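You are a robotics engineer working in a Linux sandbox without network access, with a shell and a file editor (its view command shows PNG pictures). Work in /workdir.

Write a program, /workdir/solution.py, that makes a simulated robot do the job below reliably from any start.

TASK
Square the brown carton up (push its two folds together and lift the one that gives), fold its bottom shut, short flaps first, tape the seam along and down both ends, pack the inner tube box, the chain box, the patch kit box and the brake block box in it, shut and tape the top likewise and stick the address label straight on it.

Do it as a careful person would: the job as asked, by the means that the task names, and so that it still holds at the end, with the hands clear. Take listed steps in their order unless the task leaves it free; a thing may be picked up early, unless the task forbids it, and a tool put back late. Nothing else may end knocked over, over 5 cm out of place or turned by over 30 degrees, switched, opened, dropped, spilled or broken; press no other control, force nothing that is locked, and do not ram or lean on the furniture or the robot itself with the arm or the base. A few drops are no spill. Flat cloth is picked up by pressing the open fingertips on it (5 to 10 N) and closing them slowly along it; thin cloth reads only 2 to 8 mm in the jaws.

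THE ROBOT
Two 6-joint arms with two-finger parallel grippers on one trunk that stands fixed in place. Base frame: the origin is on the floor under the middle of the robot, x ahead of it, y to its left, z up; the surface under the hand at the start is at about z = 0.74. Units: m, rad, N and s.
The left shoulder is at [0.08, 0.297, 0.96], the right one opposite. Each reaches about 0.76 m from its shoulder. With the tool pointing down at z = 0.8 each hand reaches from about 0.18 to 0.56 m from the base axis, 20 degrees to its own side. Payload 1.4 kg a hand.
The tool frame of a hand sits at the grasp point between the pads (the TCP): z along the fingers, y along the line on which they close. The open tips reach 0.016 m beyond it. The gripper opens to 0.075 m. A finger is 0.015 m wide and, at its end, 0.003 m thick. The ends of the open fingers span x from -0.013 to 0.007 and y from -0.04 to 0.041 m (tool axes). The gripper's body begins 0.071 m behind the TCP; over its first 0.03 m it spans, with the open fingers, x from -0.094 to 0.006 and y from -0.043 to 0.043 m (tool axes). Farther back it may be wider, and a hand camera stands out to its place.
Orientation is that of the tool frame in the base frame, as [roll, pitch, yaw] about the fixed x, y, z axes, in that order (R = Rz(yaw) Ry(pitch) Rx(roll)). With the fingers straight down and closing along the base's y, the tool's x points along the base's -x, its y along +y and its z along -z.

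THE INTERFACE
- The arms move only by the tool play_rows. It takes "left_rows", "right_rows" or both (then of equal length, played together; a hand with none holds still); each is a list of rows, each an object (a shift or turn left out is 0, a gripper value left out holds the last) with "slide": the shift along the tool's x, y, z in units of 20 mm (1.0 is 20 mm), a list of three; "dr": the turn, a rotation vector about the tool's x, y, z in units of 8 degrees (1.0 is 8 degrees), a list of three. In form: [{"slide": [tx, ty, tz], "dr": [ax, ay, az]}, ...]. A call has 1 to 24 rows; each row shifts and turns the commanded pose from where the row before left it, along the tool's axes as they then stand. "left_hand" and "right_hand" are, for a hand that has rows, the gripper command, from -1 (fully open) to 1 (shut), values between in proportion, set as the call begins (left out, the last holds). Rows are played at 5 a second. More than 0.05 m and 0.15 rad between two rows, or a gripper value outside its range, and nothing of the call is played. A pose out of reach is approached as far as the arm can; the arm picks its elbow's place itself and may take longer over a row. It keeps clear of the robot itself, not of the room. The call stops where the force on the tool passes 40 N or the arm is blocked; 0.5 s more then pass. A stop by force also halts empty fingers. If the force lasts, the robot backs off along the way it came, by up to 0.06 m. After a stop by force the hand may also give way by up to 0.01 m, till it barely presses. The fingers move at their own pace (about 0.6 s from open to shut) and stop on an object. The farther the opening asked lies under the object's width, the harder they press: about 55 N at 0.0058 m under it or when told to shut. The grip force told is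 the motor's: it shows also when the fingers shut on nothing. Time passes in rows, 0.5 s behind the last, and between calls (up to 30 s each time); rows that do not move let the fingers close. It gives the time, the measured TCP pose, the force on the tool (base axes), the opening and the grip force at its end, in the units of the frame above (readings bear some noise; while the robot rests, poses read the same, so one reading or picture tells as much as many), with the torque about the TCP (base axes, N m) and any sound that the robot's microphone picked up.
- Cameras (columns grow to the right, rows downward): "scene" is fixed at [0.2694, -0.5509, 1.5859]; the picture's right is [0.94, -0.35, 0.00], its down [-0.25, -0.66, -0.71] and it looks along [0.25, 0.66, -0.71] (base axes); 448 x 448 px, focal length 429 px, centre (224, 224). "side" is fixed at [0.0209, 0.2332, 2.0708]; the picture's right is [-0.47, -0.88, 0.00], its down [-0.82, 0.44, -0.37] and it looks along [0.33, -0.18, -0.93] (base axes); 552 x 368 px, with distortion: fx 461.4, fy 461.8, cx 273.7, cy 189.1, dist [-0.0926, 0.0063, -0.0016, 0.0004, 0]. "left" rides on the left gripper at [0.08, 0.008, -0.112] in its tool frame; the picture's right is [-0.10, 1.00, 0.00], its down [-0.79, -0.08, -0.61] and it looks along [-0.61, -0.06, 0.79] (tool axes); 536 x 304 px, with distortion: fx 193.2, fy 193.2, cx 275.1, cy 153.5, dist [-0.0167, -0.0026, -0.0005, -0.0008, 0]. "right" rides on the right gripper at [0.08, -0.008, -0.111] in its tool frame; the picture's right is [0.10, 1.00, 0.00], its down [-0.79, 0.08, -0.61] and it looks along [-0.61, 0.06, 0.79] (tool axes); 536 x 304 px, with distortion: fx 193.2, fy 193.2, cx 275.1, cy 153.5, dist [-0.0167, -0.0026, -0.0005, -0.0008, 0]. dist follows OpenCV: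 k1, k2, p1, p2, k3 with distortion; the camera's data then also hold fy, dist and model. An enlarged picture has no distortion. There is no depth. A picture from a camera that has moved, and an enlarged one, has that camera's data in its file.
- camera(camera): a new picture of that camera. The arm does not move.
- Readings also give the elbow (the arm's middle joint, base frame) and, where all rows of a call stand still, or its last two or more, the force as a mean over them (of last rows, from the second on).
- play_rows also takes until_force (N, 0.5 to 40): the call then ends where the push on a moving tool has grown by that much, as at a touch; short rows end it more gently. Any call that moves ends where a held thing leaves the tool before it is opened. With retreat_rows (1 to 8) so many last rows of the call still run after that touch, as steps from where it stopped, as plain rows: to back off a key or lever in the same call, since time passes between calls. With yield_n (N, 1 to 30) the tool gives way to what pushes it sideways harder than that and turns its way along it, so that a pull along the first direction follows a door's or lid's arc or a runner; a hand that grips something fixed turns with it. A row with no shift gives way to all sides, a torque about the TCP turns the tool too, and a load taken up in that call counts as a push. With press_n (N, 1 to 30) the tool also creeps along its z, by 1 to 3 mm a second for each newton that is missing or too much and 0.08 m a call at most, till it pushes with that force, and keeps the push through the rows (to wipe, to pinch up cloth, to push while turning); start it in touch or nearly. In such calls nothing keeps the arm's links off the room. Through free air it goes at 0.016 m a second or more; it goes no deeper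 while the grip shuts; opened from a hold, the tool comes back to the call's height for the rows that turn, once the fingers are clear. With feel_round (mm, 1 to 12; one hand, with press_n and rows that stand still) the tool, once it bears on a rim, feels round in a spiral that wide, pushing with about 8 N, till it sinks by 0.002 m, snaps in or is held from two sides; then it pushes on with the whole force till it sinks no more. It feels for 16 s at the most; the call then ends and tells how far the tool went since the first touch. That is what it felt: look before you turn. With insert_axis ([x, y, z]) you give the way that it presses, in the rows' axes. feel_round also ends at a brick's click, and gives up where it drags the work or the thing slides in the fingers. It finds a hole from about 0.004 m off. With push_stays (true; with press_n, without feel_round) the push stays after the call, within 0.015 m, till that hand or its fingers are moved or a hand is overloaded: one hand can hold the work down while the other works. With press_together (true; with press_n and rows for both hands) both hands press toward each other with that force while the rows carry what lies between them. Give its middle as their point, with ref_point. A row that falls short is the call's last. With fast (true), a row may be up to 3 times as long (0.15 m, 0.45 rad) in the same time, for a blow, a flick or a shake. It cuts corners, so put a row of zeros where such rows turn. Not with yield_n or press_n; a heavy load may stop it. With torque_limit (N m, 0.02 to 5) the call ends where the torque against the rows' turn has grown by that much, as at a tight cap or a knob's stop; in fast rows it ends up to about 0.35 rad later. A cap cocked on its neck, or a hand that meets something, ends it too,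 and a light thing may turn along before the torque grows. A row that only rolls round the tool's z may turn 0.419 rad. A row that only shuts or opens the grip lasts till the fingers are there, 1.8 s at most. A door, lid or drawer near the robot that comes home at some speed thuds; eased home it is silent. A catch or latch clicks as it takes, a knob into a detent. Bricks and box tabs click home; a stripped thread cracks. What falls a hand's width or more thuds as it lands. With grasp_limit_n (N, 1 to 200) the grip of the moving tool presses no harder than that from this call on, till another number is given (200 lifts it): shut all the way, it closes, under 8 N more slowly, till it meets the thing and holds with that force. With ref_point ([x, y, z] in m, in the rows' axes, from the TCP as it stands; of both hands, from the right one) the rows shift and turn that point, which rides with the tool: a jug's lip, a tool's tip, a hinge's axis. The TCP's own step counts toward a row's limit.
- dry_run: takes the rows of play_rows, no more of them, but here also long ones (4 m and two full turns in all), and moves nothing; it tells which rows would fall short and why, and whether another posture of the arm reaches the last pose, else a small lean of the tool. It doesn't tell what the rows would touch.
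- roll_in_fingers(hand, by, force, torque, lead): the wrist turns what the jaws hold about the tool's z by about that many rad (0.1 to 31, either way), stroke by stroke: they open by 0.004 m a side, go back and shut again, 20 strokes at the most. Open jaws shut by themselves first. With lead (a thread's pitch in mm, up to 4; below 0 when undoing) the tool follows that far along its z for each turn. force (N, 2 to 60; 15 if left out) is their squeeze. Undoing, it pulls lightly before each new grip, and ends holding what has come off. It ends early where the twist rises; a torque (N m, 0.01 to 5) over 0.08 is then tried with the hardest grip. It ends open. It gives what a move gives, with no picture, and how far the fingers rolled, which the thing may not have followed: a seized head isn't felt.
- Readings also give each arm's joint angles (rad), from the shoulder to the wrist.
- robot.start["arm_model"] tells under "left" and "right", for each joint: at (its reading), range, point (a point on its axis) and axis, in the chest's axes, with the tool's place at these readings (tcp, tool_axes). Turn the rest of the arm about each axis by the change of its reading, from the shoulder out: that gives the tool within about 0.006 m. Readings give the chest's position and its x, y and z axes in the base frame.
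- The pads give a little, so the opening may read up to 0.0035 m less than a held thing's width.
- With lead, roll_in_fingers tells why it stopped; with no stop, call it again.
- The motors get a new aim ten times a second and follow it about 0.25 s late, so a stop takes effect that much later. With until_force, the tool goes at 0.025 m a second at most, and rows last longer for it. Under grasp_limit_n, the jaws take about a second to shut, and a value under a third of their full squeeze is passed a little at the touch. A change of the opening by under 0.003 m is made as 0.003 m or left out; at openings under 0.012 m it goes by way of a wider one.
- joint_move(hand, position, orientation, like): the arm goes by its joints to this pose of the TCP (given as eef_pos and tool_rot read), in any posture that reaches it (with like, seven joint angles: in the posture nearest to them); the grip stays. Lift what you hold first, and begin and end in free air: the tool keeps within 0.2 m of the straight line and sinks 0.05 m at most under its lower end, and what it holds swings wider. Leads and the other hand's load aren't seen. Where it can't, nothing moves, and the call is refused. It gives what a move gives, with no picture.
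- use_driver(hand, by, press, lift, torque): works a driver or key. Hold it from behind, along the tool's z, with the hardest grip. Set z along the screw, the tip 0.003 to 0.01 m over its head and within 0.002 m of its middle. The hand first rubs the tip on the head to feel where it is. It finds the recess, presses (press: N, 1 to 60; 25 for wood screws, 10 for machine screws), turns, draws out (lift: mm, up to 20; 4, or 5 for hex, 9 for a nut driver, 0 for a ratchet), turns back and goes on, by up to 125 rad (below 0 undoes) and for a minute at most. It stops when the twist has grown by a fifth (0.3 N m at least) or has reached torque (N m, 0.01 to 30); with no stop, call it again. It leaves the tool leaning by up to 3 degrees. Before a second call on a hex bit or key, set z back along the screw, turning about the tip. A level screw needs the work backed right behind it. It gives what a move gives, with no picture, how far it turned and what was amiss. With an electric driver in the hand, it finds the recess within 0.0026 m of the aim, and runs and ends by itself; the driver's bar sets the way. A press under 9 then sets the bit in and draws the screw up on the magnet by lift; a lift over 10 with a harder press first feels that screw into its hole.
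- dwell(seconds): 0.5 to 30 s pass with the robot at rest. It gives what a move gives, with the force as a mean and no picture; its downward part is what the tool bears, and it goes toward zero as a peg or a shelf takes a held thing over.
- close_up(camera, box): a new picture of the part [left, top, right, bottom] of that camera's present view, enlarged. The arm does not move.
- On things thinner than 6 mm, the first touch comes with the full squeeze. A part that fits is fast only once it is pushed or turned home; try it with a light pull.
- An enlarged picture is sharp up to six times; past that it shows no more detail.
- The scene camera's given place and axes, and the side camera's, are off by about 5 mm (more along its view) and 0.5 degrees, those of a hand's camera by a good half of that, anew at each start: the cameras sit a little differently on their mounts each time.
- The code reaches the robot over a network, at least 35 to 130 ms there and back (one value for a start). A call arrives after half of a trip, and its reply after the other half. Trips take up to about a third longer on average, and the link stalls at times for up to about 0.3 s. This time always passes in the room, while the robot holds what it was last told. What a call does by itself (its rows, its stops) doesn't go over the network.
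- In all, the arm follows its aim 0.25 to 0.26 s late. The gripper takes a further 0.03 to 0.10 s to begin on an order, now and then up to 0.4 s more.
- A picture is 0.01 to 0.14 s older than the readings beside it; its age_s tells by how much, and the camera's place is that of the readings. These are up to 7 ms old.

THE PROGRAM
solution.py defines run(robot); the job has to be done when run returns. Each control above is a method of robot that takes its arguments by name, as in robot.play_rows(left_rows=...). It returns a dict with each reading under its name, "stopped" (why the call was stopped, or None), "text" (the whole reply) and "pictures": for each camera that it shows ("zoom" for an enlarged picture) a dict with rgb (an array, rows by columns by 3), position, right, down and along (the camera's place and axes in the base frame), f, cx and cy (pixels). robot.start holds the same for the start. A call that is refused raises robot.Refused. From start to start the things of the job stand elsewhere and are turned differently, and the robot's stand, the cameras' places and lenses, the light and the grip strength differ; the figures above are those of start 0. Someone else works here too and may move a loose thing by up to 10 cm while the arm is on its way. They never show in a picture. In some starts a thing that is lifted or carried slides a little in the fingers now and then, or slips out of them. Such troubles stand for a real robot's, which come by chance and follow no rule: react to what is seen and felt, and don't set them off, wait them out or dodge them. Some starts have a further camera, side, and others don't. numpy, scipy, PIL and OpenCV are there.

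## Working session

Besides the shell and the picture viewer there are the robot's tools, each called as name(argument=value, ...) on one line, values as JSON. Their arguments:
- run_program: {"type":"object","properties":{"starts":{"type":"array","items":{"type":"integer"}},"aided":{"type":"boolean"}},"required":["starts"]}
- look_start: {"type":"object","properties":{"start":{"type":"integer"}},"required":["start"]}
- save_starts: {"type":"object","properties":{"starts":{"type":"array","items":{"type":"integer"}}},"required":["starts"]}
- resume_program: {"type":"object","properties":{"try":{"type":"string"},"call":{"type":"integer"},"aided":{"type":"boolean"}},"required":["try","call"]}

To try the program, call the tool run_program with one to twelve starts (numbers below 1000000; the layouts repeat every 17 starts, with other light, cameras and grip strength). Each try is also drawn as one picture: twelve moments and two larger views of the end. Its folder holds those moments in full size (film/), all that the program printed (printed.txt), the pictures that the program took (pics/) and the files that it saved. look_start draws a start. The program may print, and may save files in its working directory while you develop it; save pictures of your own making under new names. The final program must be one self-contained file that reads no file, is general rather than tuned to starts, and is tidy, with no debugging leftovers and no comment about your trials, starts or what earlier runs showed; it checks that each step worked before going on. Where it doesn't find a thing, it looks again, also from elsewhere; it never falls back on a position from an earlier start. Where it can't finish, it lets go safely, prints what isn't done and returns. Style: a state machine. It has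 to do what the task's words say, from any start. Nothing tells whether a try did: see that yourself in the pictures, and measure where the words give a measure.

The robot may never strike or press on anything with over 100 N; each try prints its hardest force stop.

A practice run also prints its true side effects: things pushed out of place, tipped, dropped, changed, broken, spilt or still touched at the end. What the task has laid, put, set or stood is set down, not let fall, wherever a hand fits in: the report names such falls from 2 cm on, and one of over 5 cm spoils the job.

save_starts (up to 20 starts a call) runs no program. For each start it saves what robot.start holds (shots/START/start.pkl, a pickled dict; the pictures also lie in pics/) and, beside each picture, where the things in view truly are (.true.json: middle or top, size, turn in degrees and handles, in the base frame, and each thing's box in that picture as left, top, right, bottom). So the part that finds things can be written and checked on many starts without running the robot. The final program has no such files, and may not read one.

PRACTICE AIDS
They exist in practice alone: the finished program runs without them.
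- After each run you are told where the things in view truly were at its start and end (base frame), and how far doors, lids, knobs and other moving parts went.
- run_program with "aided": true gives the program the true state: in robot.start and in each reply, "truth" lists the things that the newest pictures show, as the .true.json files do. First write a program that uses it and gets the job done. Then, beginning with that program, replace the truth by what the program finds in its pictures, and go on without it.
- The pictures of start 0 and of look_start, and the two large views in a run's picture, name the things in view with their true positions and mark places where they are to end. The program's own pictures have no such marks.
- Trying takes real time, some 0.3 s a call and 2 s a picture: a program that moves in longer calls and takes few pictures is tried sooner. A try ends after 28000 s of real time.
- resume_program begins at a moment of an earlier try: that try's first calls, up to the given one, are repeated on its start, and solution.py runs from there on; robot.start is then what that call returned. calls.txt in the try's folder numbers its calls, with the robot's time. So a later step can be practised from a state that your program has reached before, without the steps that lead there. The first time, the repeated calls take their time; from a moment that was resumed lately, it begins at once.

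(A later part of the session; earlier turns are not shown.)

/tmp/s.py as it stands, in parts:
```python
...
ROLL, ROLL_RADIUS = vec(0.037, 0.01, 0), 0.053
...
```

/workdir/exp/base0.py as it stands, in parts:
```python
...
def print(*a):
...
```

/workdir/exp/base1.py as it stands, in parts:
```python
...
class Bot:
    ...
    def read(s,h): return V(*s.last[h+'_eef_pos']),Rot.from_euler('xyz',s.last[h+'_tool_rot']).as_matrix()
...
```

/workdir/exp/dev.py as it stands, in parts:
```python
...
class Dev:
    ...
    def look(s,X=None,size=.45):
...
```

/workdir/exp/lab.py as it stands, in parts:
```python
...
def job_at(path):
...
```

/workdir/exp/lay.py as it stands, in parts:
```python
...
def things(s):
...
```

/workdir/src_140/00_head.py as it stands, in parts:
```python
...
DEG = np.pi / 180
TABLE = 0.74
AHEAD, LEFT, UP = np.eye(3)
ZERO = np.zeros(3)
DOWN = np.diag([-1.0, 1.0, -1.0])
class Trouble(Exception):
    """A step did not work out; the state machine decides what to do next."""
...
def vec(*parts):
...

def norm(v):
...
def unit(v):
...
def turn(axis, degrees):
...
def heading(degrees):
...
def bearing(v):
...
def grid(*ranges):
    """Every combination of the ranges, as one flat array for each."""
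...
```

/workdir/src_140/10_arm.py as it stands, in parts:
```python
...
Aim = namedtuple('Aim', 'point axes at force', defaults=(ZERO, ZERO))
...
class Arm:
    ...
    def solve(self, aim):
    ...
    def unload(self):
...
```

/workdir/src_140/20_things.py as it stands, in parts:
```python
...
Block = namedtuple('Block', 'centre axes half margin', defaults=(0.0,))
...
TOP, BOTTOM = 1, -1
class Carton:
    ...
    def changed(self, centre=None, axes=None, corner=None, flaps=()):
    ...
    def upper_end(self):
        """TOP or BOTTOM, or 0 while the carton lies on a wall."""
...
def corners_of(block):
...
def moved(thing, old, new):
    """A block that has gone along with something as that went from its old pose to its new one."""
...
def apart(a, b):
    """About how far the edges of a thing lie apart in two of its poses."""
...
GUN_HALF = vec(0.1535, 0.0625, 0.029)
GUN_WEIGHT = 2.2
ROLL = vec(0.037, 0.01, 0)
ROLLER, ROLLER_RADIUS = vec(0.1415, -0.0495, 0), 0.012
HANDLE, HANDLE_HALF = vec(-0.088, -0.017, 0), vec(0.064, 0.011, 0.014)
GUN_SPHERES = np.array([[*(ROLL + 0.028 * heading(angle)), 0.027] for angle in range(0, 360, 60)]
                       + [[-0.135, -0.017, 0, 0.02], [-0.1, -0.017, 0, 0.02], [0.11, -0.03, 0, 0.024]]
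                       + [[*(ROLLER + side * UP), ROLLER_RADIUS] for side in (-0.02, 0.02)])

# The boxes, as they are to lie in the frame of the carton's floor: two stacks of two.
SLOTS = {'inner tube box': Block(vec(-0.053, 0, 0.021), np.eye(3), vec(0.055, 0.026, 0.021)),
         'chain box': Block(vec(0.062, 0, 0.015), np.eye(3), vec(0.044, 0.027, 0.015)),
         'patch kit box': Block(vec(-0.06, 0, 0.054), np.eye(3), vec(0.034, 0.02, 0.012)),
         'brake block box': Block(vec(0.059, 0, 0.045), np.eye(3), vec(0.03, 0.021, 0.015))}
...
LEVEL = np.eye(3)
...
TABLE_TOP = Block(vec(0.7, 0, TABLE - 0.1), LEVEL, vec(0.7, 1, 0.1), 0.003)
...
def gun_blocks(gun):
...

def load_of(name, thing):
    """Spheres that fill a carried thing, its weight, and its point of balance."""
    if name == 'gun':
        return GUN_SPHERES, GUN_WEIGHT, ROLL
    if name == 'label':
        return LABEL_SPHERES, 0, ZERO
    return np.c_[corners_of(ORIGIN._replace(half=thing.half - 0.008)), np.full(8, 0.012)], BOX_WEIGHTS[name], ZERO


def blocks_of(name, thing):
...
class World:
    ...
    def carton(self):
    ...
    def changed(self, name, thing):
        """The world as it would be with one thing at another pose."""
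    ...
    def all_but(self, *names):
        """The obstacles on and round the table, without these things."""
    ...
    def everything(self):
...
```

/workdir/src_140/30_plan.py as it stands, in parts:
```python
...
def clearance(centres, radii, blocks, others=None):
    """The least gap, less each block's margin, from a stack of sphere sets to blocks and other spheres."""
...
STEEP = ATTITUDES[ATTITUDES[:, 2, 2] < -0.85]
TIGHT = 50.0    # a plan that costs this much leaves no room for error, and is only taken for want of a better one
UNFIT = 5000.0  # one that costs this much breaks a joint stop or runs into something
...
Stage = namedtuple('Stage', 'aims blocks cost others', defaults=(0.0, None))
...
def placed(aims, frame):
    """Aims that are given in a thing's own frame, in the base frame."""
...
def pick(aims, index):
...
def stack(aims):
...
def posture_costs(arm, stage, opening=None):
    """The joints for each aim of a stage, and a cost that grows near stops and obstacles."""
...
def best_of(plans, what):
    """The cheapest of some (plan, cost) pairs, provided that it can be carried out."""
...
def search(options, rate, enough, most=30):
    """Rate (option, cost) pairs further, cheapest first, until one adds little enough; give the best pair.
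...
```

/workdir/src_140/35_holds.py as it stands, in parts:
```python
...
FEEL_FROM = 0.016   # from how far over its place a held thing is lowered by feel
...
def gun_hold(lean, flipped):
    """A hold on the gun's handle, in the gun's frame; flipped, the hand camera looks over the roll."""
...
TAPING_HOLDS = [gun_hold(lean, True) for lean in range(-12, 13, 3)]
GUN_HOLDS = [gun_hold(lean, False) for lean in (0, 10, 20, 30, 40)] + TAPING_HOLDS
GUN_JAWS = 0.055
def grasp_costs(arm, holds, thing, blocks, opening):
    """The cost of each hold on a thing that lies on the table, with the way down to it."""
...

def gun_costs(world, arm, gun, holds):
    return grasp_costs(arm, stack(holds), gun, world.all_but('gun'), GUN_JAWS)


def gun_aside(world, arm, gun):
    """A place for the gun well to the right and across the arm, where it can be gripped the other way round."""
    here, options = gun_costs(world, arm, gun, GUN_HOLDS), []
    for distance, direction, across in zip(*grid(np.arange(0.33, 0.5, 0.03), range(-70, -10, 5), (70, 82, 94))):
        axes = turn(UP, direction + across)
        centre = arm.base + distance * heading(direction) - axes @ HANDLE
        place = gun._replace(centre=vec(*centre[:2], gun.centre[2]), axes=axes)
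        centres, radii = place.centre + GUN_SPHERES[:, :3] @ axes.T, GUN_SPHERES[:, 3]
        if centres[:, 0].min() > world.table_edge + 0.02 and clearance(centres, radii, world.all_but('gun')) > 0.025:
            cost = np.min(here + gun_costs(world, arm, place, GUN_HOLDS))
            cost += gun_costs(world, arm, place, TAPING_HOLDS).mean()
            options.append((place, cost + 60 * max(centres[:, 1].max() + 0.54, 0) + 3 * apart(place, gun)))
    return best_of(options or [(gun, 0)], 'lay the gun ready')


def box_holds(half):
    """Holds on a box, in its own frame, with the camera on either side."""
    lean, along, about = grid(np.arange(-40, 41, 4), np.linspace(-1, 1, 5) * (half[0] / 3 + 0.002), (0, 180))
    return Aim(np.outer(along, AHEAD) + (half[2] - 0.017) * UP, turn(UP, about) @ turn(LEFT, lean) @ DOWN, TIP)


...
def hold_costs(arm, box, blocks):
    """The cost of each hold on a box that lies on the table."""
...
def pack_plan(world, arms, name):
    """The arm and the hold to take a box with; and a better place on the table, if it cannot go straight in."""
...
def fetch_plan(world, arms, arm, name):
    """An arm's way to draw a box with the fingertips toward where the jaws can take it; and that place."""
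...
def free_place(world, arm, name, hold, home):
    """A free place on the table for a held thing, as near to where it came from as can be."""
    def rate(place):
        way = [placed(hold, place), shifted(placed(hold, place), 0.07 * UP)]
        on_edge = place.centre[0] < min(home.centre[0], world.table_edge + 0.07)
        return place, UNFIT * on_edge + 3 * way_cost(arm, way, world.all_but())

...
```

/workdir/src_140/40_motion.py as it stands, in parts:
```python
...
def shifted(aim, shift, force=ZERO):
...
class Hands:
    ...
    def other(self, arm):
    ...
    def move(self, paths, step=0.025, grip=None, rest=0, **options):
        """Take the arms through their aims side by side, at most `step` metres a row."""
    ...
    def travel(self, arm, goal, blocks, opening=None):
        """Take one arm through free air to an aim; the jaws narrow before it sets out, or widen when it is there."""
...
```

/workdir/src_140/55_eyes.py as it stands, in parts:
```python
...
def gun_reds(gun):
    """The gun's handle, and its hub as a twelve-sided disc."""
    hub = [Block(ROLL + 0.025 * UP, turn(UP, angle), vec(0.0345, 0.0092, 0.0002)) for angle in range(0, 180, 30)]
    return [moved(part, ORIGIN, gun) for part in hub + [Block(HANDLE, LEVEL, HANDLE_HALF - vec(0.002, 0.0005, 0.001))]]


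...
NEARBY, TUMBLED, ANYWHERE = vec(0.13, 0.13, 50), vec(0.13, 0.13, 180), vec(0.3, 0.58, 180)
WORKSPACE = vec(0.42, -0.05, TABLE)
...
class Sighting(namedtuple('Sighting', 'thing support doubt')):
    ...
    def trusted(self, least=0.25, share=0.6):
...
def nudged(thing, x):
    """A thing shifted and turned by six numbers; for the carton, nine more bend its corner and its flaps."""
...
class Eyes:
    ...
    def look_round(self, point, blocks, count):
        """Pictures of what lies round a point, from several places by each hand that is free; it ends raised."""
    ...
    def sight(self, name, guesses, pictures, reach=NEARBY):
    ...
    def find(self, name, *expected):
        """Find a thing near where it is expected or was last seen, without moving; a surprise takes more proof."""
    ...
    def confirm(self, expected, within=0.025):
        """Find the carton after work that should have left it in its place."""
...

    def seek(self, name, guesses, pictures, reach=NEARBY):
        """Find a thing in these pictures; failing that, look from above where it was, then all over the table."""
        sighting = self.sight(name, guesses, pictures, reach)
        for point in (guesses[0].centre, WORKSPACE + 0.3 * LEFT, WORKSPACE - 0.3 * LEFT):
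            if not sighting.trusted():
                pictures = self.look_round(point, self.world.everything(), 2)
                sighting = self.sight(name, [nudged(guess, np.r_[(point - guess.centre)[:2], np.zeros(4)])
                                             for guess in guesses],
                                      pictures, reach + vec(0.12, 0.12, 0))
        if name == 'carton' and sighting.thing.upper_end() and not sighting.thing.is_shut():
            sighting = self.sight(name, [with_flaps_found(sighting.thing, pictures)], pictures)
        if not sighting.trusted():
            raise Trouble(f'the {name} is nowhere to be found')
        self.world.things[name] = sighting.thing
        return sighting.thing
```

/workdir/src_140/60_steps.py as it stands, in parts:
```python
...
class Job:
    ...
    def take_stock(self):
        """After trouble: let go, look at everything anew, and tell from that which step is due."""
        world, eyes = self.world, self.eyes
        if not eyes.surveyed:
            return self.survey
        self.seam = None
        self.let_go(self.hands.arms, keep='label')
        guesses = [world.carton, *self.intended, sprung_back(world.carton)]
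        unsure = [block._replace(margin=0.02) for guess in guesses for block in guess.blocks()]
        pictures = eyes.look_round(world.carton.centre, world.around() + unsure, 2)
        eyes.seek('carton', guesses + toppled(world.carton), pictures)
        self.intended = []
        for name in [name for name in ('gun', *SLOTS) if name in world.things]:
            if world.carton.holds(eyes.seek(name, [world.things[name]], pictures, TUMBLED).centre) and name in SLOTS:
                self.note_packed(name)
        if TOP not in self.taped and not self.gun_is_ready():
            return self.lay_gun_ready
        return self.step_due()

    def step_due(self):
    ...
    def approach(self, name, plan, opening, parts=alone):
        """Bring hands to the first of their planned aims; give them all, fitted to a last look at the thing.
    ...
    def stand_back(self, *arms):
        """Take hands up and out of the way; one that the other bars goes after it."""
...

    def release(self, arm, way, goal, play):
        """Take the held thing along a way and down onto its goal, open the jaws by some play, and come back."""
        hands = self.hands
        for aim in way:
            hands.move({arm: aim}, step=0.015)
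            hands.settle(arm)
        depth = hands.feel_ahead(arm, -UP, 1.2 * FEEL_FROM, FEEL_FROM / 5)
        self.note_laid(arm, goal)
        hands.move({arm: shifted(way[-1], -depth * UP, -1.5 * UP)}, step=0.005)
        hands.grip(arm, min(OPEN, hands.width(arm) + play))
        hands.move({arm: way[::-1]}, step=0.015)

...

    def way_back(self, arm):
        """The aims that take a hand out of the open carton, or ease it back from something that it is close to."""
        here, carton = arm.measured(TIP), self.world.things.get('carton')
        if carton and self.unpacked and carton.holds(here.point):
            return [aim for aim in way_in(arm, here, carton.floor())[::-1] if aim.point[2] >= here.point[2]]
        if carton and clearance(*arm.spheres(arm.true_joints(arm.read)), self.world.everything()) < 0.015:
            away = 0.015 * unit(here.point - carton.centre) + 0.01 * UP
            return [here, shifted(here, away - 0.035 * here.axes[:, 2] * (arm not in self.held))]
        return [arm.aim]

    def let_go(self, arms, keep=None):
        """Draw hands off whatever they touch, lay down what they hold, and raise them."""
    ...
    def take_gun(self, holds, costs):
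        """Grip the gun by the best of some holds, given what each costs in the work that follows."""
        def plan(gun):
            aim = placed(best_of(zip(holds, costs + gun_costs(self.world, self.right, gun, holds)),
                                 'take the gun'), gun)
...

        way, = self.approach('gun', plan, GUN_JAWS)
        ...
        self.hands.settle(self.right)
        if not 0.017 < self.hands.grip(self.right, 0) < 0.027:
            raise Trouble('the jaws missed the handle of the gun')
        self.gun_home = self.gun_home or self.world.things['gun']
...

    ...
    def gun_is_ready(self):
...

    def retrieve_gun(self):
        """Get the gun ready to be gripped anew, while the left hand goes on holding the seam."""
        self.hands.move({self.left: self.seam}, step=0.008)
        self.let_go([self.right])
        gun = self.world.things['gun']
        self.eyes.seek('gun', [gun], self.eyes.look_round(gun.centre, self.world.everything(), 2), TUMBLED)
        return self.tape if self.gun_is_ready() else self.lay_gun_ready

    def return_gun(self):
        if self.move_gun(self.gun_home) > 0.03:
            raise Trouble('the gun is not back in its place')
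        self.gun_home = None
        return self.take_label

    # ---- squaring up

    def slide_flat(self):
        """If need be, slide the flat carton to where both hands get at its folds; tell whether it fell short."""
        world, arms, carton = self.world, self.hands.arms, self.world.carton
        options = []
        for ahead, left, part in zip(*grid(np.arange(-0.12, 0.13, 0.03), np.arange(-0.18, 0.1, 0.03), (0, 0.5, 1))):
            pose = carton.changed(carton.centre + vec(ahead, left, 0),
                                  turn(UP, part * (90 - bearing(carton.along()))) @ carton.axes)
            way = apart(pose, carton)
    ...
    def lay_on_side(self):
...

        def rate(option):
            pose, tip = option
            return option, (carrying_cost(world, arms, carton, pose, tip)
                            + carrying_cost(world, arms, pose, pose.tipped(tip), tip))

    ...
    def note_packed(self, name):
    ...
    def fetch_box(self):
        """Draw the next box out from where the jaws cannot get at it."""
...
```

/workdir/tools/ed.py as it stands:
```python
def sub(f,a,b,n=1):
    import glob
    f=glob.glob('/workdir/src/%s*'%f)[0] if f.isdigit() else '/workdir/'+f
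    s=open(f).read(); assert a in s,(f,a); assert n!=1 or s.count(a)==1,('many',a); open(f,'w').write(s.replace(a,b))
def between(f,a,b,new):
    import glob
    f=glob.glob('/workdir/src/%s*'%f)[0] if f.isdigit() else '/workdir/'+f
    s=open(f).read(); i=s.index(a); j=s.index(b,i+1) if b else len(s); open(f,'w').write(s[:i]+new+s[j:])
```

View /workdir/view/a.png

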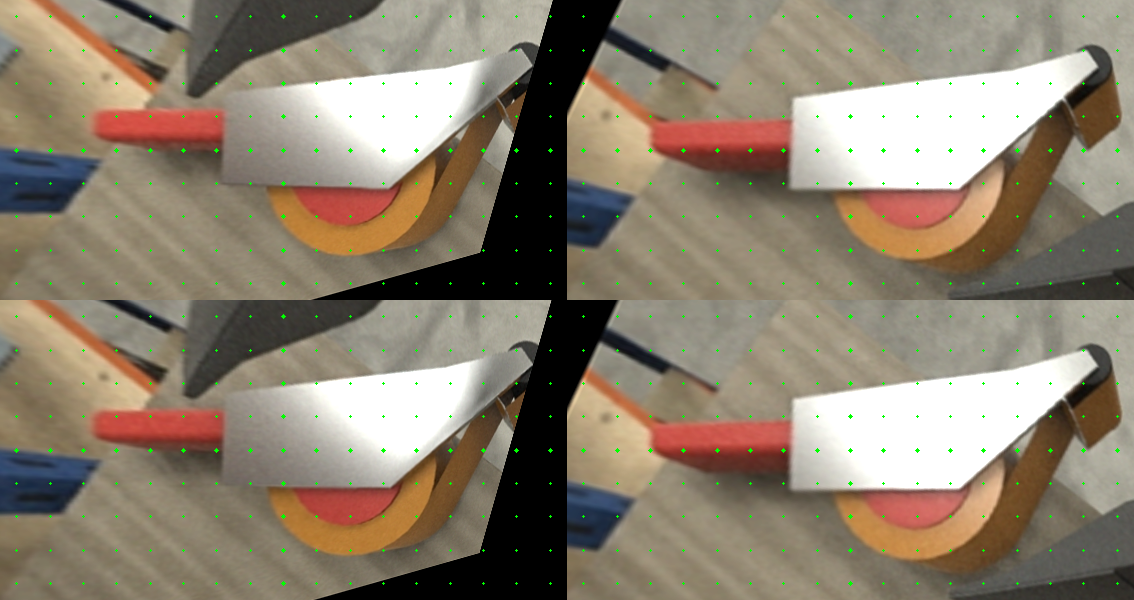

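```bash
cd /workdir; grep -n "FEEL_FROM =" src/*.py; cd tools; python3 - <<'EOF'
from ed import *
sub('20','''                       + [[*(ROLLER + side * UP), ROLLER_RADIUS] for side in (-0.02, 0.02)])
''','''                       + [[*(ROLLER + side * UP), ROLLER_RADIUS] for side in (-0.02, 0.02)])
GUN_OUTLINE = np.vstack([centre + radius * heading(np.arange(0, 360, 15)) + side * GUN_HALF * UP
                         for centre, radius in ((ROLL, 0.052), (ROLLER, ROLLER_RADIUS)) for side in (-1, 1)]
                        + [corners_of(Block(HANDLE, np.eye(3), HANDLE_HALF))])
GUN_RESTS = (0, 90, -90, -180)  # its roll about the handle as it lies on its plate, its belly, its back or its hub
''')
sub('20','''def load_of(name, thing):''','''def roll_of(gun):
    """The roll of the rest that the gun is nearest to."""
    return max(GUN_RESTS, key=lambda roll: gun.axes[2] @ turn(AHEAD, roll)[2])


def rolled(gun, roll):
    """The gun at this roll about its handle, with both of its ends on the table."""
    axes = turn(UP, bearing(gun.axes[:, 0])) @ turn(LEFT, -np.arange(0, 25, 0.5)) @ turn(AHEAD, roll)
    heights = (-axes[:, 2] @ GUN_OUTLINE.T).max(1)
    return gun._replace(centre=vec(*gun.centre[:2], TABLE + heights.min()), axes=axes[heights.argmin()])


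def load_of(name, thing):''')
sub('55','''    """The gun's handle, and its hub as a twelve-sided disc."""
    hub = [Block(ROLL + 0.025 * UP, turn(UP, angle), vec(0.0345, 0.0092, 0.0002)) for angle in range(0, 180, 30)]
''','''    """The gun's handle, and its hub as a twelve-sided disc; upside down, the plate hides most of that."""
    if gun.axes[2, 2] > -0.8:
        hub = [Block(ROLL + 0.025 * UP, turn(UP, angle), vec(0.0345, 0.0092, 0.0002)) for angle in range(0, 180, 30)]
    else:
        hub = [Block(ROLL + vec(0, 0.012 + high, -0.025), LEVEL, vec(wide, high, 0.0002))
               for wide, high in ((0.03, 0.004), (0.023, 0.008), (0.012, 0.011))]
''')
between('55','''    def seek(self, name, guesses, pictures, reach=NEARBY):''','''        if name == 'carton' and sighting.thing.upper_end()''','''    def seek(self, name, guesses, pictures, reach=NEARBY):
        """Find a thing in these pictures; failing that, look from high up where it was, then all over the table."""
        sighting, last = pictures and self.sight(name, guesses, pictures, reach), guesses[0].centre
        elsewhere = [WORKSPACE + way * LEFT for way in (0.3, -0.25, -0.5)]
        for point in [last] + sorted(elsewhere, key=lambda point: norm(point - last)):
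            if not (sighting and sighting.trusted()):
                pictures = self.look_round(vec(*point[:2], TABLE + 0.1),
                                           self.world.everything() + [TABLE_TOP._replace(margin=0.15)], 2)
                sighting = self.sight(name, [nudged(guess, np.r_[(point - guess.centre)[:2], np.zeros(4)])
                                             for guess in guesses],
                                      pictures, reach + vec(0.12, 0.12, 0))
''')
sub('55','''            raise Trouble(f'the {name} is nowhere to be found')
        self.world.things[name] = sighting.thing
        return sighting.thing
''','''            raise Trouble(f'the {name} is nowhere to be found')
        self.world.things[name] = sighting.thing
        return sighting.thing

    def seek_gun(self):
        """Find the gun, whichever way up it lies; a find far from where it was takes another look."""
        for _ in range(3):
            last = self.world.things['gun']
            gun = self.seek('gun', [rolled(last, roll) for roll in GUN_RESTS], [], TUMBLED)
            if norm(gun.centre - last.centre) < 0.05:
                break
        return gun
''')
between('35','''def gun_aside(world, arm, gun):''','''def box_holds(half):''','''def gun_places(world, arm, gun, distances, slants):
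    """Free places for the gun, with its handle at these distances from the arm's base and these angles to the arm."""
    for distance, direction, slant in product(distances, range(-70, -10, 5), slants):
        axes = turn(UP, direction + slant - bearing(gun.axes[:, 0])) @ gun.axes
        centre = vec(*(arm.base + distance * heading(direction) - axes @ HANDLE)[:2], gun.centre[2])
        centres, radii = centre + GUN_SPHERES[:, :3] @ axes.T, GUN_SPHERES[:, 3]
        if centres[:, 0].min() > world.table_edge + 0.02 and clearance(centres, radii, world.all_but('gun')) > 0.025:
            yield gun._replace(centre=centre, axes=axes)


def gun_aside(world, arm, gun):
    """A place for the gun well to the right and across the arm, where it can be gripped the other way round."""
    here, options = gun_costs(world, arm, gun, GUN_HOLDS), []
    for place in gun_places(world, arm, gun, np.arange(0.33, 0.5, 0.03), (70, 82, 94)):
        leftmost = place.centre[1] + max(GUN_SPHERES[:, :3] @ place.axes[1])
        cost = np.min(here + gun_costs(world, arm, place, GUN_HOLDS))
        cost += gun_costs(world, arm, place, TAPING_HOLDS).mean()
        options.append((place, cost + 60 * max(leftmost + 0.54, 0) + 3 * apart(place, gun)))
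    return best_of(options or [(gun, 0)], 'lay the gun ready')


def backed_off(aim, way):
    return shifted(aim, -way * aim.axes[..., 2])


def righting_plan(world, arm, gun):
    """A hold on the tumbled gun, and a pose from which it will sink onto its next rest on the way to its plate."""
    def rate(option):
        place, blocks = option[0], [TABLE_TOP] + world.all_but('gun')
        aims = placed(holds, place)
        costs = here + np.max([posture_costs(arm, Stage(stage, blocks), 0.04)[1]
                               for stage in (aims, shifted(aims, 0.05 * UP), backed_off(aims, 0.06))], 0)
        return (pick(holds, costs.argmin()), place), costs.min()

    roll = roll_of(gun)
    along, lean, about = grid((-0.06, -0.075, -0.09), range(-30, 41, 10), (0, 180))
    holds = Aim(np.outer(along, AHEAD) + HANDLE * LEFT, turn(AHEAD, -roll) @ turn(LEFT, -lean) @ DOWN @ turn(UP, about))
    here = grasp_costs(arm, holds, gun, world.all_but('gun') + gun_blocks(gun)[:-1], GUN_JAWS) - 30 * along
    options = [((place,), short / 10 + 5 * norm(place.centre - arm.base)) for short in (12, 18)
               for place in gun_places(world, arm, rolled(gun, roll - (90 - short) * np.sign(roll)),
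                                       np.arange(0.34, 0.55, 0.04), np.arange(30, 151, 15) * np.sign(roll))]
    return search(options, rate, 4, len(options))


''')
sub('60','''        for name in [name for name in ('gun', *SLOTS) if name in world.things]:
            if world.carton.holds(eyes.seek(name, [world.things[name]], pictures, TUMBLED).centre) and name in SLOTS:
                self.note_packed(name)
        if TOP not in self.taped and not self.gun_is_ready():
            return self.lay_gun_ready
        return self.step_due()
''','''        for name in [name for name in SLOTS if name in world.things]:
            if world.carton.holds(eyes.seek(name, [world.things[name]], pictures, TUMBLED).centre):
                self.note_packed(name)
        return self.retrieve_gun if self.gun_home or not self.taped else self.step_due()
''')
sub('60','''    def release(self, arm, way, goal, play):
        """Take the held thing along a way and down onto its goal, open the jaws by some play, and come back."""''','''    def release(self, arm, way, goal, play, away=None):
        """Take the held thing along a way and down onto its goal, open the jaws by some play, and come away."""''')
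sub('60','''        hands.move({arm: way[::-1]}, step=0.015)''','''        hands.move({arm: away or way[::-1]}, step=0.015)''')
sub('60','''< 0.027:
            raise Trouble('the jaws missed the handle''','''< 0.031:
            raise Trouble('the jaws missed the handle''')
between('60','''    def retrieve_gun(self):''','''    def return_gun(self):''','''    def retrieve_gun(self):
        """Find the gun and get it ready to be gripped anew; if the left hand holds the seam, it goes on doing so."""
        if self.seam:
            self.hands.move({self.left: self.seam}, step=0.008)
        self.let_go([self.right])
        if roll_of(self.eyes.seek_gun()):
            return self.right_gun
        if TOP not in self.taped and not self.gun_is_ready():
            return self.lay_gun_ready
        return self.tape if self.seam else self.step_due()

    def right_gun(self):
        """Roll the tumbled gun on by a quarter turn, less the bit that keeps the hand off the table."""
        hands, world, right = self.hands, self.world, self.right
        hold, goal = best_of([righting_plan(world, right, world.things['gun'])], 'right the gun')
        self.take_gun([hold], 0)
        aim = placed(self.held[right].hold, goal)
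        hands.move({right: shifted(right.aim, 0.05 * UP)}, step=0.012)
        hands.travel(right, shifted(aim, 0.05 * UP), world.everything())
        self.release(right, [shifted(aim, FEEL_FROM * UP)], goal, 0.012, backed_off(aim, 0.06))
        return self.retrieve_gun

''')
EOF
cd ..; sed -i 's/    def rate(option):\n        place, blocks = option\[0\]/XX/' src/35_holds.py; python3 - <<'EOF'
import re
p='/workdir/src/35_holds.py'; s=open(p).read()
s=s.replace("""    def rate(option):
        place, blocks = option[0], [TABLE_TOP] + world.all_but('gun')
        aims = placed(holds, place)
""","""    def rate(place):
        aims, blocks = placed(holds, place), [TABLE_TOP] + world.all_but('gun')
""").replace("[((place,), short / 10","[(place, short / 10")
open(p,'w').write(s)
EOF
cat > exp/right.py <<'EOF'
exec(open('/workdir/exp/lab.py').read())
import time
g=Block(vec(.45,-.45,.769),LEVEL,GUN_HALF)
for r in GUN_RESTS+(-108,-18,18): q=rolled(g,r); print(r,q.centre.round(4),(np.arcsin(q.axes[2,0])/DEG).round(1),roll_of(q))
rnd=np.random.default_rng(1)
for p,poses in (('141_start192/state299.pkl',[(.289,-.567,128,-180)]),('141_start199/state841.pkl',[(.54,-.388,141,-90)])):
    J=job_at(p); W=J.world; J.right.unload()
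    poses+=[(rnd.uniform(.33,.55),rnd.uniform(-.55,-.38),rnd.uniform(0,360),r) for r in (90,-90,-180)*2]
    for x,y,u,r in poses:
        gun=W.things['gun']=rolled(Block(vec(x,y,0),turn(UP,u),GUN_HALF),r); t=time.time(); plan,cost=righting_plan(W,J.right,gun)
        if plan is None: print('none'); continue
        h,pl=plan; a=placed(h,pl)
        print('%.2f %.2f %4d %4d cost %7.1f'%(x,y,u,r,cost),h.point[0],pl.centre.round(2),round(bearing(pl.axes[:,0])),round(np.arctan2(pl.axes[2,1],pl.axes[2,2])/DEG),'q0',(J.right.solve(placed(h,gun))/DEG).round(),'q1',(J.right.solve(a)/DEG).round(),'%.1fs'%(time.time()-t))
EOF
OMP_NUM_THREADS=1 python3 exp/right.py
```

```text
src/35_holds.py:11:FEEL_FROM = 0.016   # from how far over its place a held thing is lowered by feel
0 [ 0.45  -0.45   0.769] 0.0 0
90 [ 0.45  -0.45   0.785] 6.5 90
-90 [ 0.45  -0.45   0.788] 20.5 -90
-180 [ 0.45  -0.45   0.769] 0.0 -180
-108 [ 0.45  -0.45   0.793] 21.0 -90
-18 [ 0.45  -0.45   0.781] 11.5 0
18 [ 0.45  -0.45   0.778] 5.5 0
0.29 -0.57  128 -180 cost     5.6 -0.06 [ 0.35 -0.48  0.79] -175 -102 q0 [-51.  33. 118.  -1.  -1.   1.] q1 [ -3.  52. 135. -63. -51. -76.] 1.2s
0.44 -0.39   51   90 cost  5059.0 -0.06 [ 0.32 -0.34  0.78] 135 18 q0 [-30.  38. 110.  31.   6.  98.] q1 [-42.  53. 122.   1.  72.  11.] 5.8s
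0.54 -0.50  152  -90 cost 10146.8 -0.06 [ 0.4  -0.48  0.78] -90 -18 q0 [ -22.   65.   52.   53.   -1. -174.] q1 [-45.  48. 133. -37.  63.  38.] 2.9s
0.51 -0.48  197 -180 cost     5.6 -0.06 [ 0.35 -0.48  0.79] -175 -102 q0 [-22.  61.  63.  32.  19. -35.] q1 [ -3.  52. 135. -63. -51. -76.] 1.2s
0.34 -0.42  193   90 cost  5059.0 -0.06 [ 0.32 -0.34  0.78] 135 18 q0 [-13.  48.  92.  46.  -3. -26.] q1 [-42.  53. 122.   1.  72.  11.] 5.9s
0.40 -0.42  109  -90 cost    56.8 -0.06 [ 0.39 -0.52  0.78] -175 -18 q0 [-27.  42.  93.  38.  -7.  44.] q1 [ -7.  54. 127. -60. -46. -68.] 2.8s
0.43 -0.53  145 -180 cost     5.6 -0.06 [ 0.35 -0.48  0.79] -175 -102 q0 [-33.  47.  92.  11.  -1.   2.] q1 [ -3.  52. 135. -63. -51. -76.] 1.2s
0.54 -0.39  141  -90 cost  5110.4 -0.06 [ 0.36 -0.5   0.78] -175 -18 q0 [-14.  83.  14.  74.  -4.  25.] q1 [ -5.  53. 137. -68. -48. -66.] 2.2s
0.37 -0.51  270   90 cost  5059.2 -0.06 [ 0.32 -0.34  0.78] 135 18 q0 [ -15.   33.  121.   25.   -6. -105.] q1 [-43.  53. 122.   4.  72.   8.] 5.2s
0.39 -0.47  353  -90 cost    57.0 -0.06 [ 0.45 -0.46  0.78] -60 -18 q0 [-32.  20. 133.   9.   8. -23.] q1 [-44.  50. 135. -52.  64.  37.] 2.2s
0.54 -0.43  194 -180 cost     5.4 -0.06 [ 0.32 -0.46  0.79] -175 -102 q0 [-15.  62.  63.  29.  15. -27.] q1 [ -1.  52. 145. -71. -53. -73.] 1.4s
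0.39 -0.52  349   90 cost  5060.0 -0.06 [ 0.48 -0.37  0.78] 85 18 q0 [-43.  25. 140. -17.  18. -27.] q1 [-31.  61. 132. -80.  56. -96.] 5.2s
0.44 -0.53  224  -90 cost    56.6 -0.06 [ 0.36 -0.5   0.78] -175 -18 q0 [-22.  54.  71.  51.   9. -66.] q1 [ -5.  53. 137. -68. -48. -66.] 2.2s
0.50 -0.45  330 -180 cost     7.7 -0.075 [ 0.37 -0.52  0.79] -145 -108 q0 [-15.  50.  84.  46.   0.  15.] q1 [-14.  53. 147. -86. -45.  85.] 2.3s
```

```bash
cd /workdir; grep -n "def drag_plan" -A18 src/35_holds.py; grep -n "def fetch_plan" -A20 src/35_holds.py; grep -n "def fetch_box" -A22 src/60_steps.py; grep -l "left the tool" runs/1[0-4]*/log.txt | wc -l; ls -d runs/1[0-4]?_* | wc -l;  grep -H "right hand): the held thing left" runs/*/log.txt | grep -v TROUBLE | cut -c1-110
```

```text
127:def drag_plan(arm, point, start, goal, blocks, press, rise=ZERO):
128-    """Shut fingertips that come down on a point of a thing, which may have risen, draw it to a goal and lift off."""
129-    way, down = carried(Aim(point, LEVEL), start, goal).point - point, -press * UP
130-    drag = down + 0.45 * press * way / max(norm(way), 0.005)
131-    moments = [(start, rise + 0.03 * UP, ZERO), (start, ZERO, ZERO), (start, ZERO, down)]
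132-    moments += [(between(start, goal, part), ZERO, drag) for part in np.linspace(0, 1, 6)]
133-    moments += [(goal, ZERO, down / 2), (goal, ZERO, ZERO), (goal, rise + 0.05 * UP, ZERO)]
134-    return choose(arm, [Stage(shifted(carried(touch_aims(point, -UP, STEEP), start, pose), shift, force),
135-                              blocks, 2 * (1 + STEEP[:, 2, 2])) for pose, shift, force in moments], 0, rigid=True)
136-
137-
138-def tipping(carton, goal, tip):
139-    """The poses of a carton that is lifted a little, tipped about its long axis and set down at a goal."""
140-    poses = [carton.toward(goal, part) for part in np.linspace(0, 1, 10)]
141-    poses = [pose.tipped(tip * i / 9).resting(0.012) for i, pose in enumerate(poses)]
142-    return [carton] + poses + [poses[-1].resting(-0.002)]
143-
144-
145-def squeeze_plan(world, arm, poses):
528:def fetch_plan(world, arms, arm, name):
529-    """An arm's way to draw a box with the fingertips toward where the jaws can take it; and that place."""
530-    box, blocks, options = world.things[name], world.all_but(name), []
531-    for distance, direction in zip(*grid((0.04, 0.07, 0.1, 0.14), range(0, 360, 20))):
532-        way = distance * heading(direction)
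533-        goal = box._replace(centre=box.centre + way)
534-        gap = clearance(np.vstack([corners_of(box) + way * part for part in (0.4, 0.7, 1)]), 0, blocks)
535-        if goal.centre[0] > world.table_edge + 0.07:
536-            cost = hold_costs(arm, goal, blocks + [TABLE_TOP]).min() / 2 + 30 * norm(goal.centre - arm.base)
537-            options.append((goal, cost + 1000 * max(0.01 - gap, 0)))
538-
539-    def rate(goal):
540-        behind = 0.007 * unit(box.centre - goal.centre)     # pressed farther ahead, the box would tip over
541-        way, cost = drag_plan(arm, box.centre + box.half[2] * UP + behind, box, goal, blocks, 3.5)
542-        return (way, goal), cost
543-
544-    (way, goal), cost = search(options, rate, 1)
545-    return (arm, way, goal), cost + (cost < UNFIT and min(pack_plan(world.changed(name, goal), arms, name)[1], TIGHT))
546-
547-
548-def free_place(world, arm, name, hold, home):
729:    def fetch_box(self):
730-        """Draw the next box out from where the jaws cannot get at it."""
731-        hands, name = self.hands, self.unpacked[0]
732-        arm = goal = None
733-
734-        def plan(box):
735-            nonlocal arm, goal
736-            arm, way, goal = best_of([fetch_plan(self.world, hands.arms, arm, name) for arm in hands.arms],
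737-                                     f'fetch the {name}')
738-            self.stand_back(hands.other(arm))
739-            return {arm: way}
740-
741-        way, = self.approach(name, plan, 0)
742-        hands.move({arm: way}, step=0.008)
743-        if apart(self.world.things[name], self.eyes.find(name, goal)) < 0.015:
744-            raise Trouble(f'the {name} did not come along')
745-        self.eyes.confirm(self.world.carton)
746-        return self.pack
747-
748-    def pack(self):
749-        """Lay the next box in the carton, or else where the hand that packs it can get at it."""
750-        world, name = self.world, self.unpacked[0]
751-        inside = slot_costs(world, packer_of(self.hands.arms, name), world.carton, name).min()
19
126
runs/094_start101/log.txt:   #907 stopped in row 6 (right hand): the held thing left the tool; the commanded p
runs/094_start103/log.txt:   #280 stopped in row 6 (right hand): the held thing left the tool; the commanded p
runs/094_start103/log.txt:   #614 stopped in row 10 (right hand): the held thing left the tool; the commanded 
runs/098_start103/log.txt:   #289 stopped in row 1 (right hand): the held thing left the tool; the commanded p
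runs/098_start103/log.txt:a move was cut short: stopped in row 1 (right hand): the held thing left the tool; t
runs/103_start103/log.txt:   #281 stopped in row 6 (right hand): the held thing left the tool; the commanded p
runs/103_start103/log.txt:PRINT tape: a move was cut short: stopped in row 6 (right hand): the held thing left
runs/103_start103/log.txt:   #393 stopped in row 12 (right hand): the held thing left the tool; the commanded 
runs/103_start103/log.txt:PRINT tape: a move was cut short: stopped in row 12 (right hand): the held thing lef
runs/110_start110/log.txt:   #242 stopped in row 9 (right hand): the held thing left the tool; the commanded p
runs/110_start110/log.txt:PRINT tape: a move was cut short: stopped in row 9 (right hand): the held thing left
runs/110_start110/log.txt:   #301 stopped in row 5 (right hand): the held thing left the tool; the commanded p
runs/110_start110/log.txt:PRINT tape: a move was cut short: stopped in row 5 (right hand): the held thing left
runs/117_start121/log.txt:   #1082 stopped in row 1 (right hand): the held thing left the tool; the commanded 
runs/117_start121/log.txt:PRINT tape_far_end: a move was cut short: stopped in row 1 (right hand): the held th
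runs/125_start138/log.txt:   #1014 stopped in row 11 (right hand): the held thing left the tool; the commanded
runs/125_start138/log.txt:PRINT take_stock: a move was cut short: stopped in row 11 (right hand): the held thi
runs/125_start141/log.txt:   #747 stopped in row 21 (right hand): the held thing left the tool; the commanded 
runs/125_start141/log.txt:PRINT tape: a move was cut short: stopped in row 21 (right hand): the held thing lef
runs/127_start138/log.txt:   #1254 stopped in row 5 (right hand): the held thing left the tool; the commanded 
runs/127_start138/log.txt:PRINT tape: a move was cut short: stopped in row 5 (right hand): the held thing left
runs/127_start138/log.txt:   #1452 stopped in row 16 (right hand): the held thing left the tool; the commanded
runs/127_start138/log.txt:PRINT tape: a move was cut short: stopped in row 16 (right hand): the held thing lef
runs/130_start144/log.txt:   #850 stopped in row 21 (right hand): the held thing left the tool; the commanded 
runs/130_start144/log.txt:PRINT tape: a move was cut short: stopped in row 21 (right hand): the held thing lef
runs/131_start148/log.txt:   #492 stopped in row 6 (right hand): the held thing left the tool; the commanded p
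runs/131_start148/log.txt:PRINT tape: a move was cut short: stopped in row 6 (right hand): the held thing left
runs/134_start157/log.txt:   #826 stopped in row 5 (right hand): the held thing left the tool; the commanded p
runs/134_start157/log.txt:PRINT tape: a move was cut short: stopped in row 5 (right hand): the held thing left
runs/141_start192/log.txt:   #297 stopped in row 18 (right hand): the held thing left the tool; the commanded 
runs/141_start192/log.txt:PRINT tape: a move was cut short: stopped in row 18 (right hand): the held thing lef
runs/141_start199/log.txt:   #839 stopped in row 14 (right hand): the held thing left the tool; the commanded 
runs/141_start199/log.txt:PRINT tape: a move was cut short: stopped in row 14 (right hand): the held thing lef
```

```bash
cd /workdir; grep -n "fetch_plan\|fetch_box" src/*.py tools/*.py exp/*.py | cut -c1-160; cd tools; python3 - <<'EOF'
from ed import *
sub('35','''def drag_plan(arm, point, start, goal, blocks, press, rise=ZERO):
    """Shut fingertips that come down on a point of a thing, which may have risen, draw it to a goal and lift off."""''',
'''def drag_plan(arm, point, start, goal, blocks, press, rise=ZERO, parts=()):
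    """Shut fingertips that come down on a point of a thing, which may have risen, draw it to a goal and lift off.

    The hand keeps clear of the blocks, and of these parts of the thing.
    """''')
sub('35','''                              blocks, 2 * (1 + STEEP[:, 2, 2])) for pose, shift, force in moments], 0, rigid=True)''',
'''                              blocks + [moved(part, start, pose) for part in parts], 2 * (1 + STEEP[:, 2, 2]))
                        for pose, shift, force in moments], 0, rigid=True)''')
sub('35','''def gun_costs(world, arm, gun, holds):
    return grasp_costs(arm, stack(holds), gun, world.all_but('gun'), GUN_JAWS)
''','''def gun_costs(world, arm, gun, holds):
    own = gun_blocks(gun)[:-1] if roll_of(gun) else []
    return grasp_costs(arm, stack(holds), gun, world.all_but('gun') + own, GUN_JAWS)


def holds_on(gun):
    """Holds on the gun's handle from above, whichever way up it lies."""
    if not roll_of(gun):
        return GUN_HOLDS
    return [Aim(vec(along, HANDLE[1], 0), turn(AHEAD, -roll_of(gun)) @ gun_hold(lean, flipped).axes)
            for along, lean, flipped in product((-0.06, -0.075, -0.09), range(-30, 41, 10), (False, True))]
''')
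between('35','''def righting_plan(world, arm, gun):''','''def box_holds(half):''','''def righting_plan(world, arm, gun):
    """A hold on the tumbled gun, and a pose from which it will sink onto its next rest on the way to its plate."""
    def rate(place):
        aims, blocks = placed(stack(holds), place), [TABLE_TOP] + world.all_but('gun')
        costs = here + np.max([posture_costs(arm, Stage(stage, blocks), 0.04)[1]
                               for stage in (aims, shifted(aims, 0.05 * UP), backed_off(aims, 0.06))], 0)
        return (holds[costs.argmin()], place), costs.min()

    roll, holds = roll_of(gun), holds_on(gun)
    here = gun_costs(world, arm, gun, holds) - 30 * stack(holds).point[:, 0]
    options = [(place, short / 5 + 5 * norm(place.centre - arm.base))
               for short in ((20, 28, 36) if roll % 180 else (12, 18))
               for place in gun_places(world, arm, rolled(gun, roll - (90 - short) * np.sign(roll)),
                                       np.arange(0.34, 0.48, 0.04), np.arange(30, 151, 15) * np.sign(roll))]
    return search(options, rate, 4, len(options))


''')
between('35','''def fetch_plan(world, arms, arm, name):''','''def free_place(''','''def fetch_plan(world, arm, name, top, costs_at, parts=()):
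    """An arm's way to draw a thing by a point on its top to where its holds cost less; and that place."""
    thing, blocks, options = world.things[name], world.all_but(name), []
    corners = np.vstack([corners_of(block) for block in blocks_of(name, thing)])
    for distance, direction in product((0.04, 0.07, 0.1, 0.14), range(0, 360, 20)):
        way = distance * heading(direction)
        goal = thing._replace(centre=thing.centre + way)
        gap = clearance(np.vstack([corners + way * part for part in (0.4, 0.7, 1)]), 0, blocks)
        if top[0] + way[0] > world.table_edge + 0.07:
            cost = costs_at(goal).min() / 2 + 30 * norm(goal.centre - arm.base)
            options.append((goal, cost + 1000 * max(0.01 - gap, 0)))

    def rate(goal):
        behind = 0.007 * unit(thing.centre - goal.centre)   # pressed farther ahead, a box would tip over
        way, cost = drag_plan(arm, top + behind, thing, goal, blocks, 3.5, ZERO, parts)
        return (arm, way, goal), cost

    return search(options, rate, 1)


def box_fetch_plan(world, arms, arm, name):
    box, blocks = world.things[name], [TABLE_TOP] + world.all_but(name)
    plan, cost = fetch_plan(world, arm, name, box.centre + box.half[2] * UP, lambda goal: hold_costs(arm, goal, blocks))
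    return plan, cost + (cost < UNFIT and min(pack_plan(world.changed(name, plan[2]), arms, name)[1], TIGHT))


def gun_fetch_plan(world, arm, gun):
    top = gun.centre + gun.axes @ ROLL + (ROLL_RADIUS if roll_of(gun) % 180 else GUN_HALF[2]) * UP
    *_, nose, _ = gun_blocks(gun)
    return fetch_plan(world, arm, 'gun', top, lambda goal: gun_costs(world, arm, goal, holds_on(gun)), [nose])


''')
sub('20','ROLL = vec(0.037, 0.01, 0)\n','ROLL, ROLL_RADIUS = vec(0.037, 0.01, 0), 0.052\n')
sub('20','((ROLL, 0.052), (ROLLER','((ROLL, ROLL_RADIUS), (ROLLER')
between('60','''    def fetch_box(self):''','''        self.eyes.confirm(self.world.carton)
        return self.pack

    def pack(self):''','''    def fetch_box(self):
        name, arms = self.unpacked[0], self.hands.arms
        self.fetch(name, lambda box: [box_fetch_plan(self.world, arms, arm, name) for arm in arms])
''')
sub('60','''    def way_back(self, arm):''','''    def fetch(self, name, plans):
        """Draw a thing out from where the jaws cannot get at it, by the best of some plans."""
        arm = goal = None

        def plan(thing):
            nonlocal arm, goal
            arm, way, goal = best_of(plans(thing), f'fetch the {name}')
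            if not self.seam:
                self.stand_back(self.hands.other(arm))
            return {arm: way}

        way, = self.approach(name, plan, 0)
        self.hands.move({arm: way}, step=0.008)
        if apart(self.world.things[name], self.eyes.find(name, goal)) < 0.015:
            raise Trouble(f'the {name} did not come along')

    def way_back(self, arm):''')
sub('60','''        if roll_of(self.eyes.seek_gun()):
            return self.right_gun
''','''        gun = self.eyes.seek_gun()
        if gun_costs(self.world, self.right, gun, holds_on(gun)).min() >= TIGHT:
            return self.fetch_gun
        if roll_of(gun):
            return self.right_gun
''')
sub('60','''    def right_gun(self):''','''    def fetch_gun(self):
        self.fetch('gun', lambda gun: [gun_fetch_plan(self.world, self.right, gun)])
        return self.retrieve_gun

    def right_gun(self):''')
EOF
cd ..; cat > exp/right.py <<'EOF'
exec(open('/workdir/exp/lab.py').read())
import time
rnd=np.random.default_rng(int(sys.argv[1]))
for p,poses,drop in (('141_start192/state299.pkl',[(.289,-.567,128,-180)],(.41,-.28)),('141_start199/state841.pkl',[(.54,-.388,141,-90)],(.46,-.33))):
    J=job_at(p); W=J.world; R=J.right; R.unload(); W.things['gun']=J.gun_home
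    for u in range(0,360,20):
        c=vec(*drop,0)-.15*heading(u)+rnd.normal(0,.02,3); poses.append((c[0],c[1],u,rnd.choice([0,-180,-180,90,-90])))
    for x,y,u,r in poses:
        gun=W.things['gun']=rolled(Block(vec(x,y,0),turn(UP,u),GUN_HALF),r); t=time.time(); s=''
        if clearance(gun.centre+GUN_OUTLINE@gun.axes.T,0,W.all_but('gun'))<-.01 or norm((gun.centre-W.carton.centre)[:2])<.2: continue
        for i in range(7):
            gun=W.things['gun']
            if gun_costs(W,R,gun,holds_on(gun)).min()>=TIGHT:
                plan,cost=gun_fetch_plan(W,R,gun); s+=' fetch %.0f %s'%(cost,(plan[2].centre-gun.centre)[:2].round(2)); W.things['gun']=plan[2]
            elif roll_of(gun):
                plan,cost=righting_plan(W,R,gun); pl=plan[1]; s+=' roll %.0f (%.2f %.2f u%d r%d)'%(cost,*pl.centre[:2],bearing(pl.axes[:,0]),np.arctan2(pl.axes[2,1],pl.axes[2,2])/DEG); W.things['gun']=rolled(pl,roll_of(pl))
            else:
                try: gun_aside(W,R,gun); s+=' ok'
                except Trouble: s+=' NO ASIDE'
                break
            if cost>=UNFIT: s+=' FAIL'; break
        print('%.2f %.2f %4d %4d'%(x,y,u,r),s,'%.0fs'%(time.time()-t))
EOF
OMP_NUM_THREADS=1 python3 exp/right.py 1
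```

```text
src/35_holds.py:528:def fetch_plan(world, arms, arm, name):
src/60_steps.py:729:    def fetch_box(self):
src/60_steps.py:736:            arm, way, goal = best_of([fetch_plan(self.world, hands.arms, arm, name) for arm in hands.arms],
src/60_steps.py:755:            return self.fetch_box
0.29 -0.57  128 -180  roll 7 (0.35 -0.48 u-174 r-102) roll 9 (0.40 -0.47 u-150 r-19) ok 3s
0.27 -0.26    0  -90  fetch 10 [ 0.07 -0.02] roll 9 (0.43 -0.47 u-75 r-20) ok 3s
0.29 -0.32   20  -90  fetch 10 [ 0.01 -0.07] roll 12 (0.37 -0.53 u-99 r-28) ok 4s
0.31 -0.37   40  -90  roll 10 (0.40 -0.47 u-150 r-20) ok 3s
0.35 -0.42   60   90  roll 12 (0.29 -0.42 u115 r36) ok 7s
0.37 -0.42   80 -180  roll 7 (0.35 -0.48 u-175 r-102) roll 9 (0.40 -0.47 u-150 r-19) ok 3s
0.42 -0.43  100 -180  roll 7 (0.35 -0.48 u-175 r-102) roll 9 (0.40 -0.47 u-150 r-19) ok 3s
0.48 -0.38  120   90  roll 13 (0.31 -0.38 u125 r36) ok 7s
0.49 -0.38  140  -90  roll 9 (0.40 -0.47 u-150 r-20) ok 3s
0.56 -0.33  160 -180  roll 7 (0.35 -0.48 u-175 r-102) roll 9 (0.40 -0.47 u-150 r-19) ok 4s
0.55 -0.24  180   90  fetch 31 [-0.11 -0.09] roll 13 (0.31 -0.38 u124 r36) ok 8s
0.56 -0.24  200 -180  roll 7 (0.35 -0.48 u-174 r-102) roll 9 (0.40 -0.47 u-150 r-19) ok 3s
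0.54 -0.39  141  -90  fetch 12 [-0.13  0.05] roll 8 (0.39 -0.45 u-165 r-19) ok 3s
0.29 -0.33    0   90  fetch 12 [0.13 0.05] roll 12 (0.40 -0.47 u50 r36) ok 8s
0.33 -0.41   20   90  fetch 10 [-0.11 -0.09] roll 12 (0.31 -0.36 u130 r36) ok 7s
0.37 -0.43   40 -180  roll 8 (0.31 -0.43 u-150 r-108) roll 8 (0.39 -0.45 u-165 r-20) ok 4s
0.39 -0.44   60 -180  roll 7 (0.33 -0.44 u-170 r-102) roll 8 (0.39 -0.45 u-165 r-19) ok 3s
0.40 -0.48   80 -180  roll 7 (0.32 -0.46 u-175 r-102) roll 8 (0.39 -0.45 u-165 r-19) ok 3s
0.49 -0.51  100 -180  roll 7 (0.33 -0.44 u-170 r-102) roll 8 (0.39 -0.45 u-165 r-19) ok 3s
0.55 -0.45  120    0  fetch 13 [-0.13  0.05] ok 2s
0.58 -0.42  140 -180  roll 7 (0.33 -0.44 u-170 r-102) roll 8 (0.39 -0.45 u-165 r-19) ok 3s
0.61 -0.38  160 -180  fetch 14 [-0.14  0.  ] roll 7 (0.32 -0.46 u-175 r-102) roll 8 (0.39 -0.45 u-165 r-20) ok 4s
0.56 -0.33  180 -180  roll 7 (0.33 -0.44 u-170 r-102) roll 8 (0.39 -0.45 u-165 r-19) ok 3s
0.57 -0.27  200  -90  fetch 15 [-0.07 -0.12] roll 9 (0.36 -0.50 u-175 r-19) ok 3s
0.57 -0.22  220  -90  fetch 32 [-0.07 -0.12] roll 8 (0.36 -0.50 u-175 r-20) ok 3s
```

```bash
cd /workdir; cd tools; python3 - <<'EOF'
from ed import *
sub('60','''    def fetch_gun(self):
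''','''    def fetch_gun(self):
        self.gun_home = self.gun_home or self.world.things['gun']
''')
EOF
cd ..; cat tools/job.sh; grep -n "until" tools/dev*.py | cut -c1-220; tools/job.sh "'/workdir/runs/141_start192/state299.pkl',until='tape'"
```

```text
#!/bin/bash
# tools/job.sh "python args of drive" [more files]
cd /workdir; A="$1"; shift; cat src/*.py exp/dev.py exp/why.py exp/aid.py exp/drive.py > solution.py; echo "def run(robot): drive(robot,$A)" >> solution.py; cat /dev/null "$@" >> solution.py; python3 -m py_compile solution.py
grep: tools/dev*.py: No such file or directory
```

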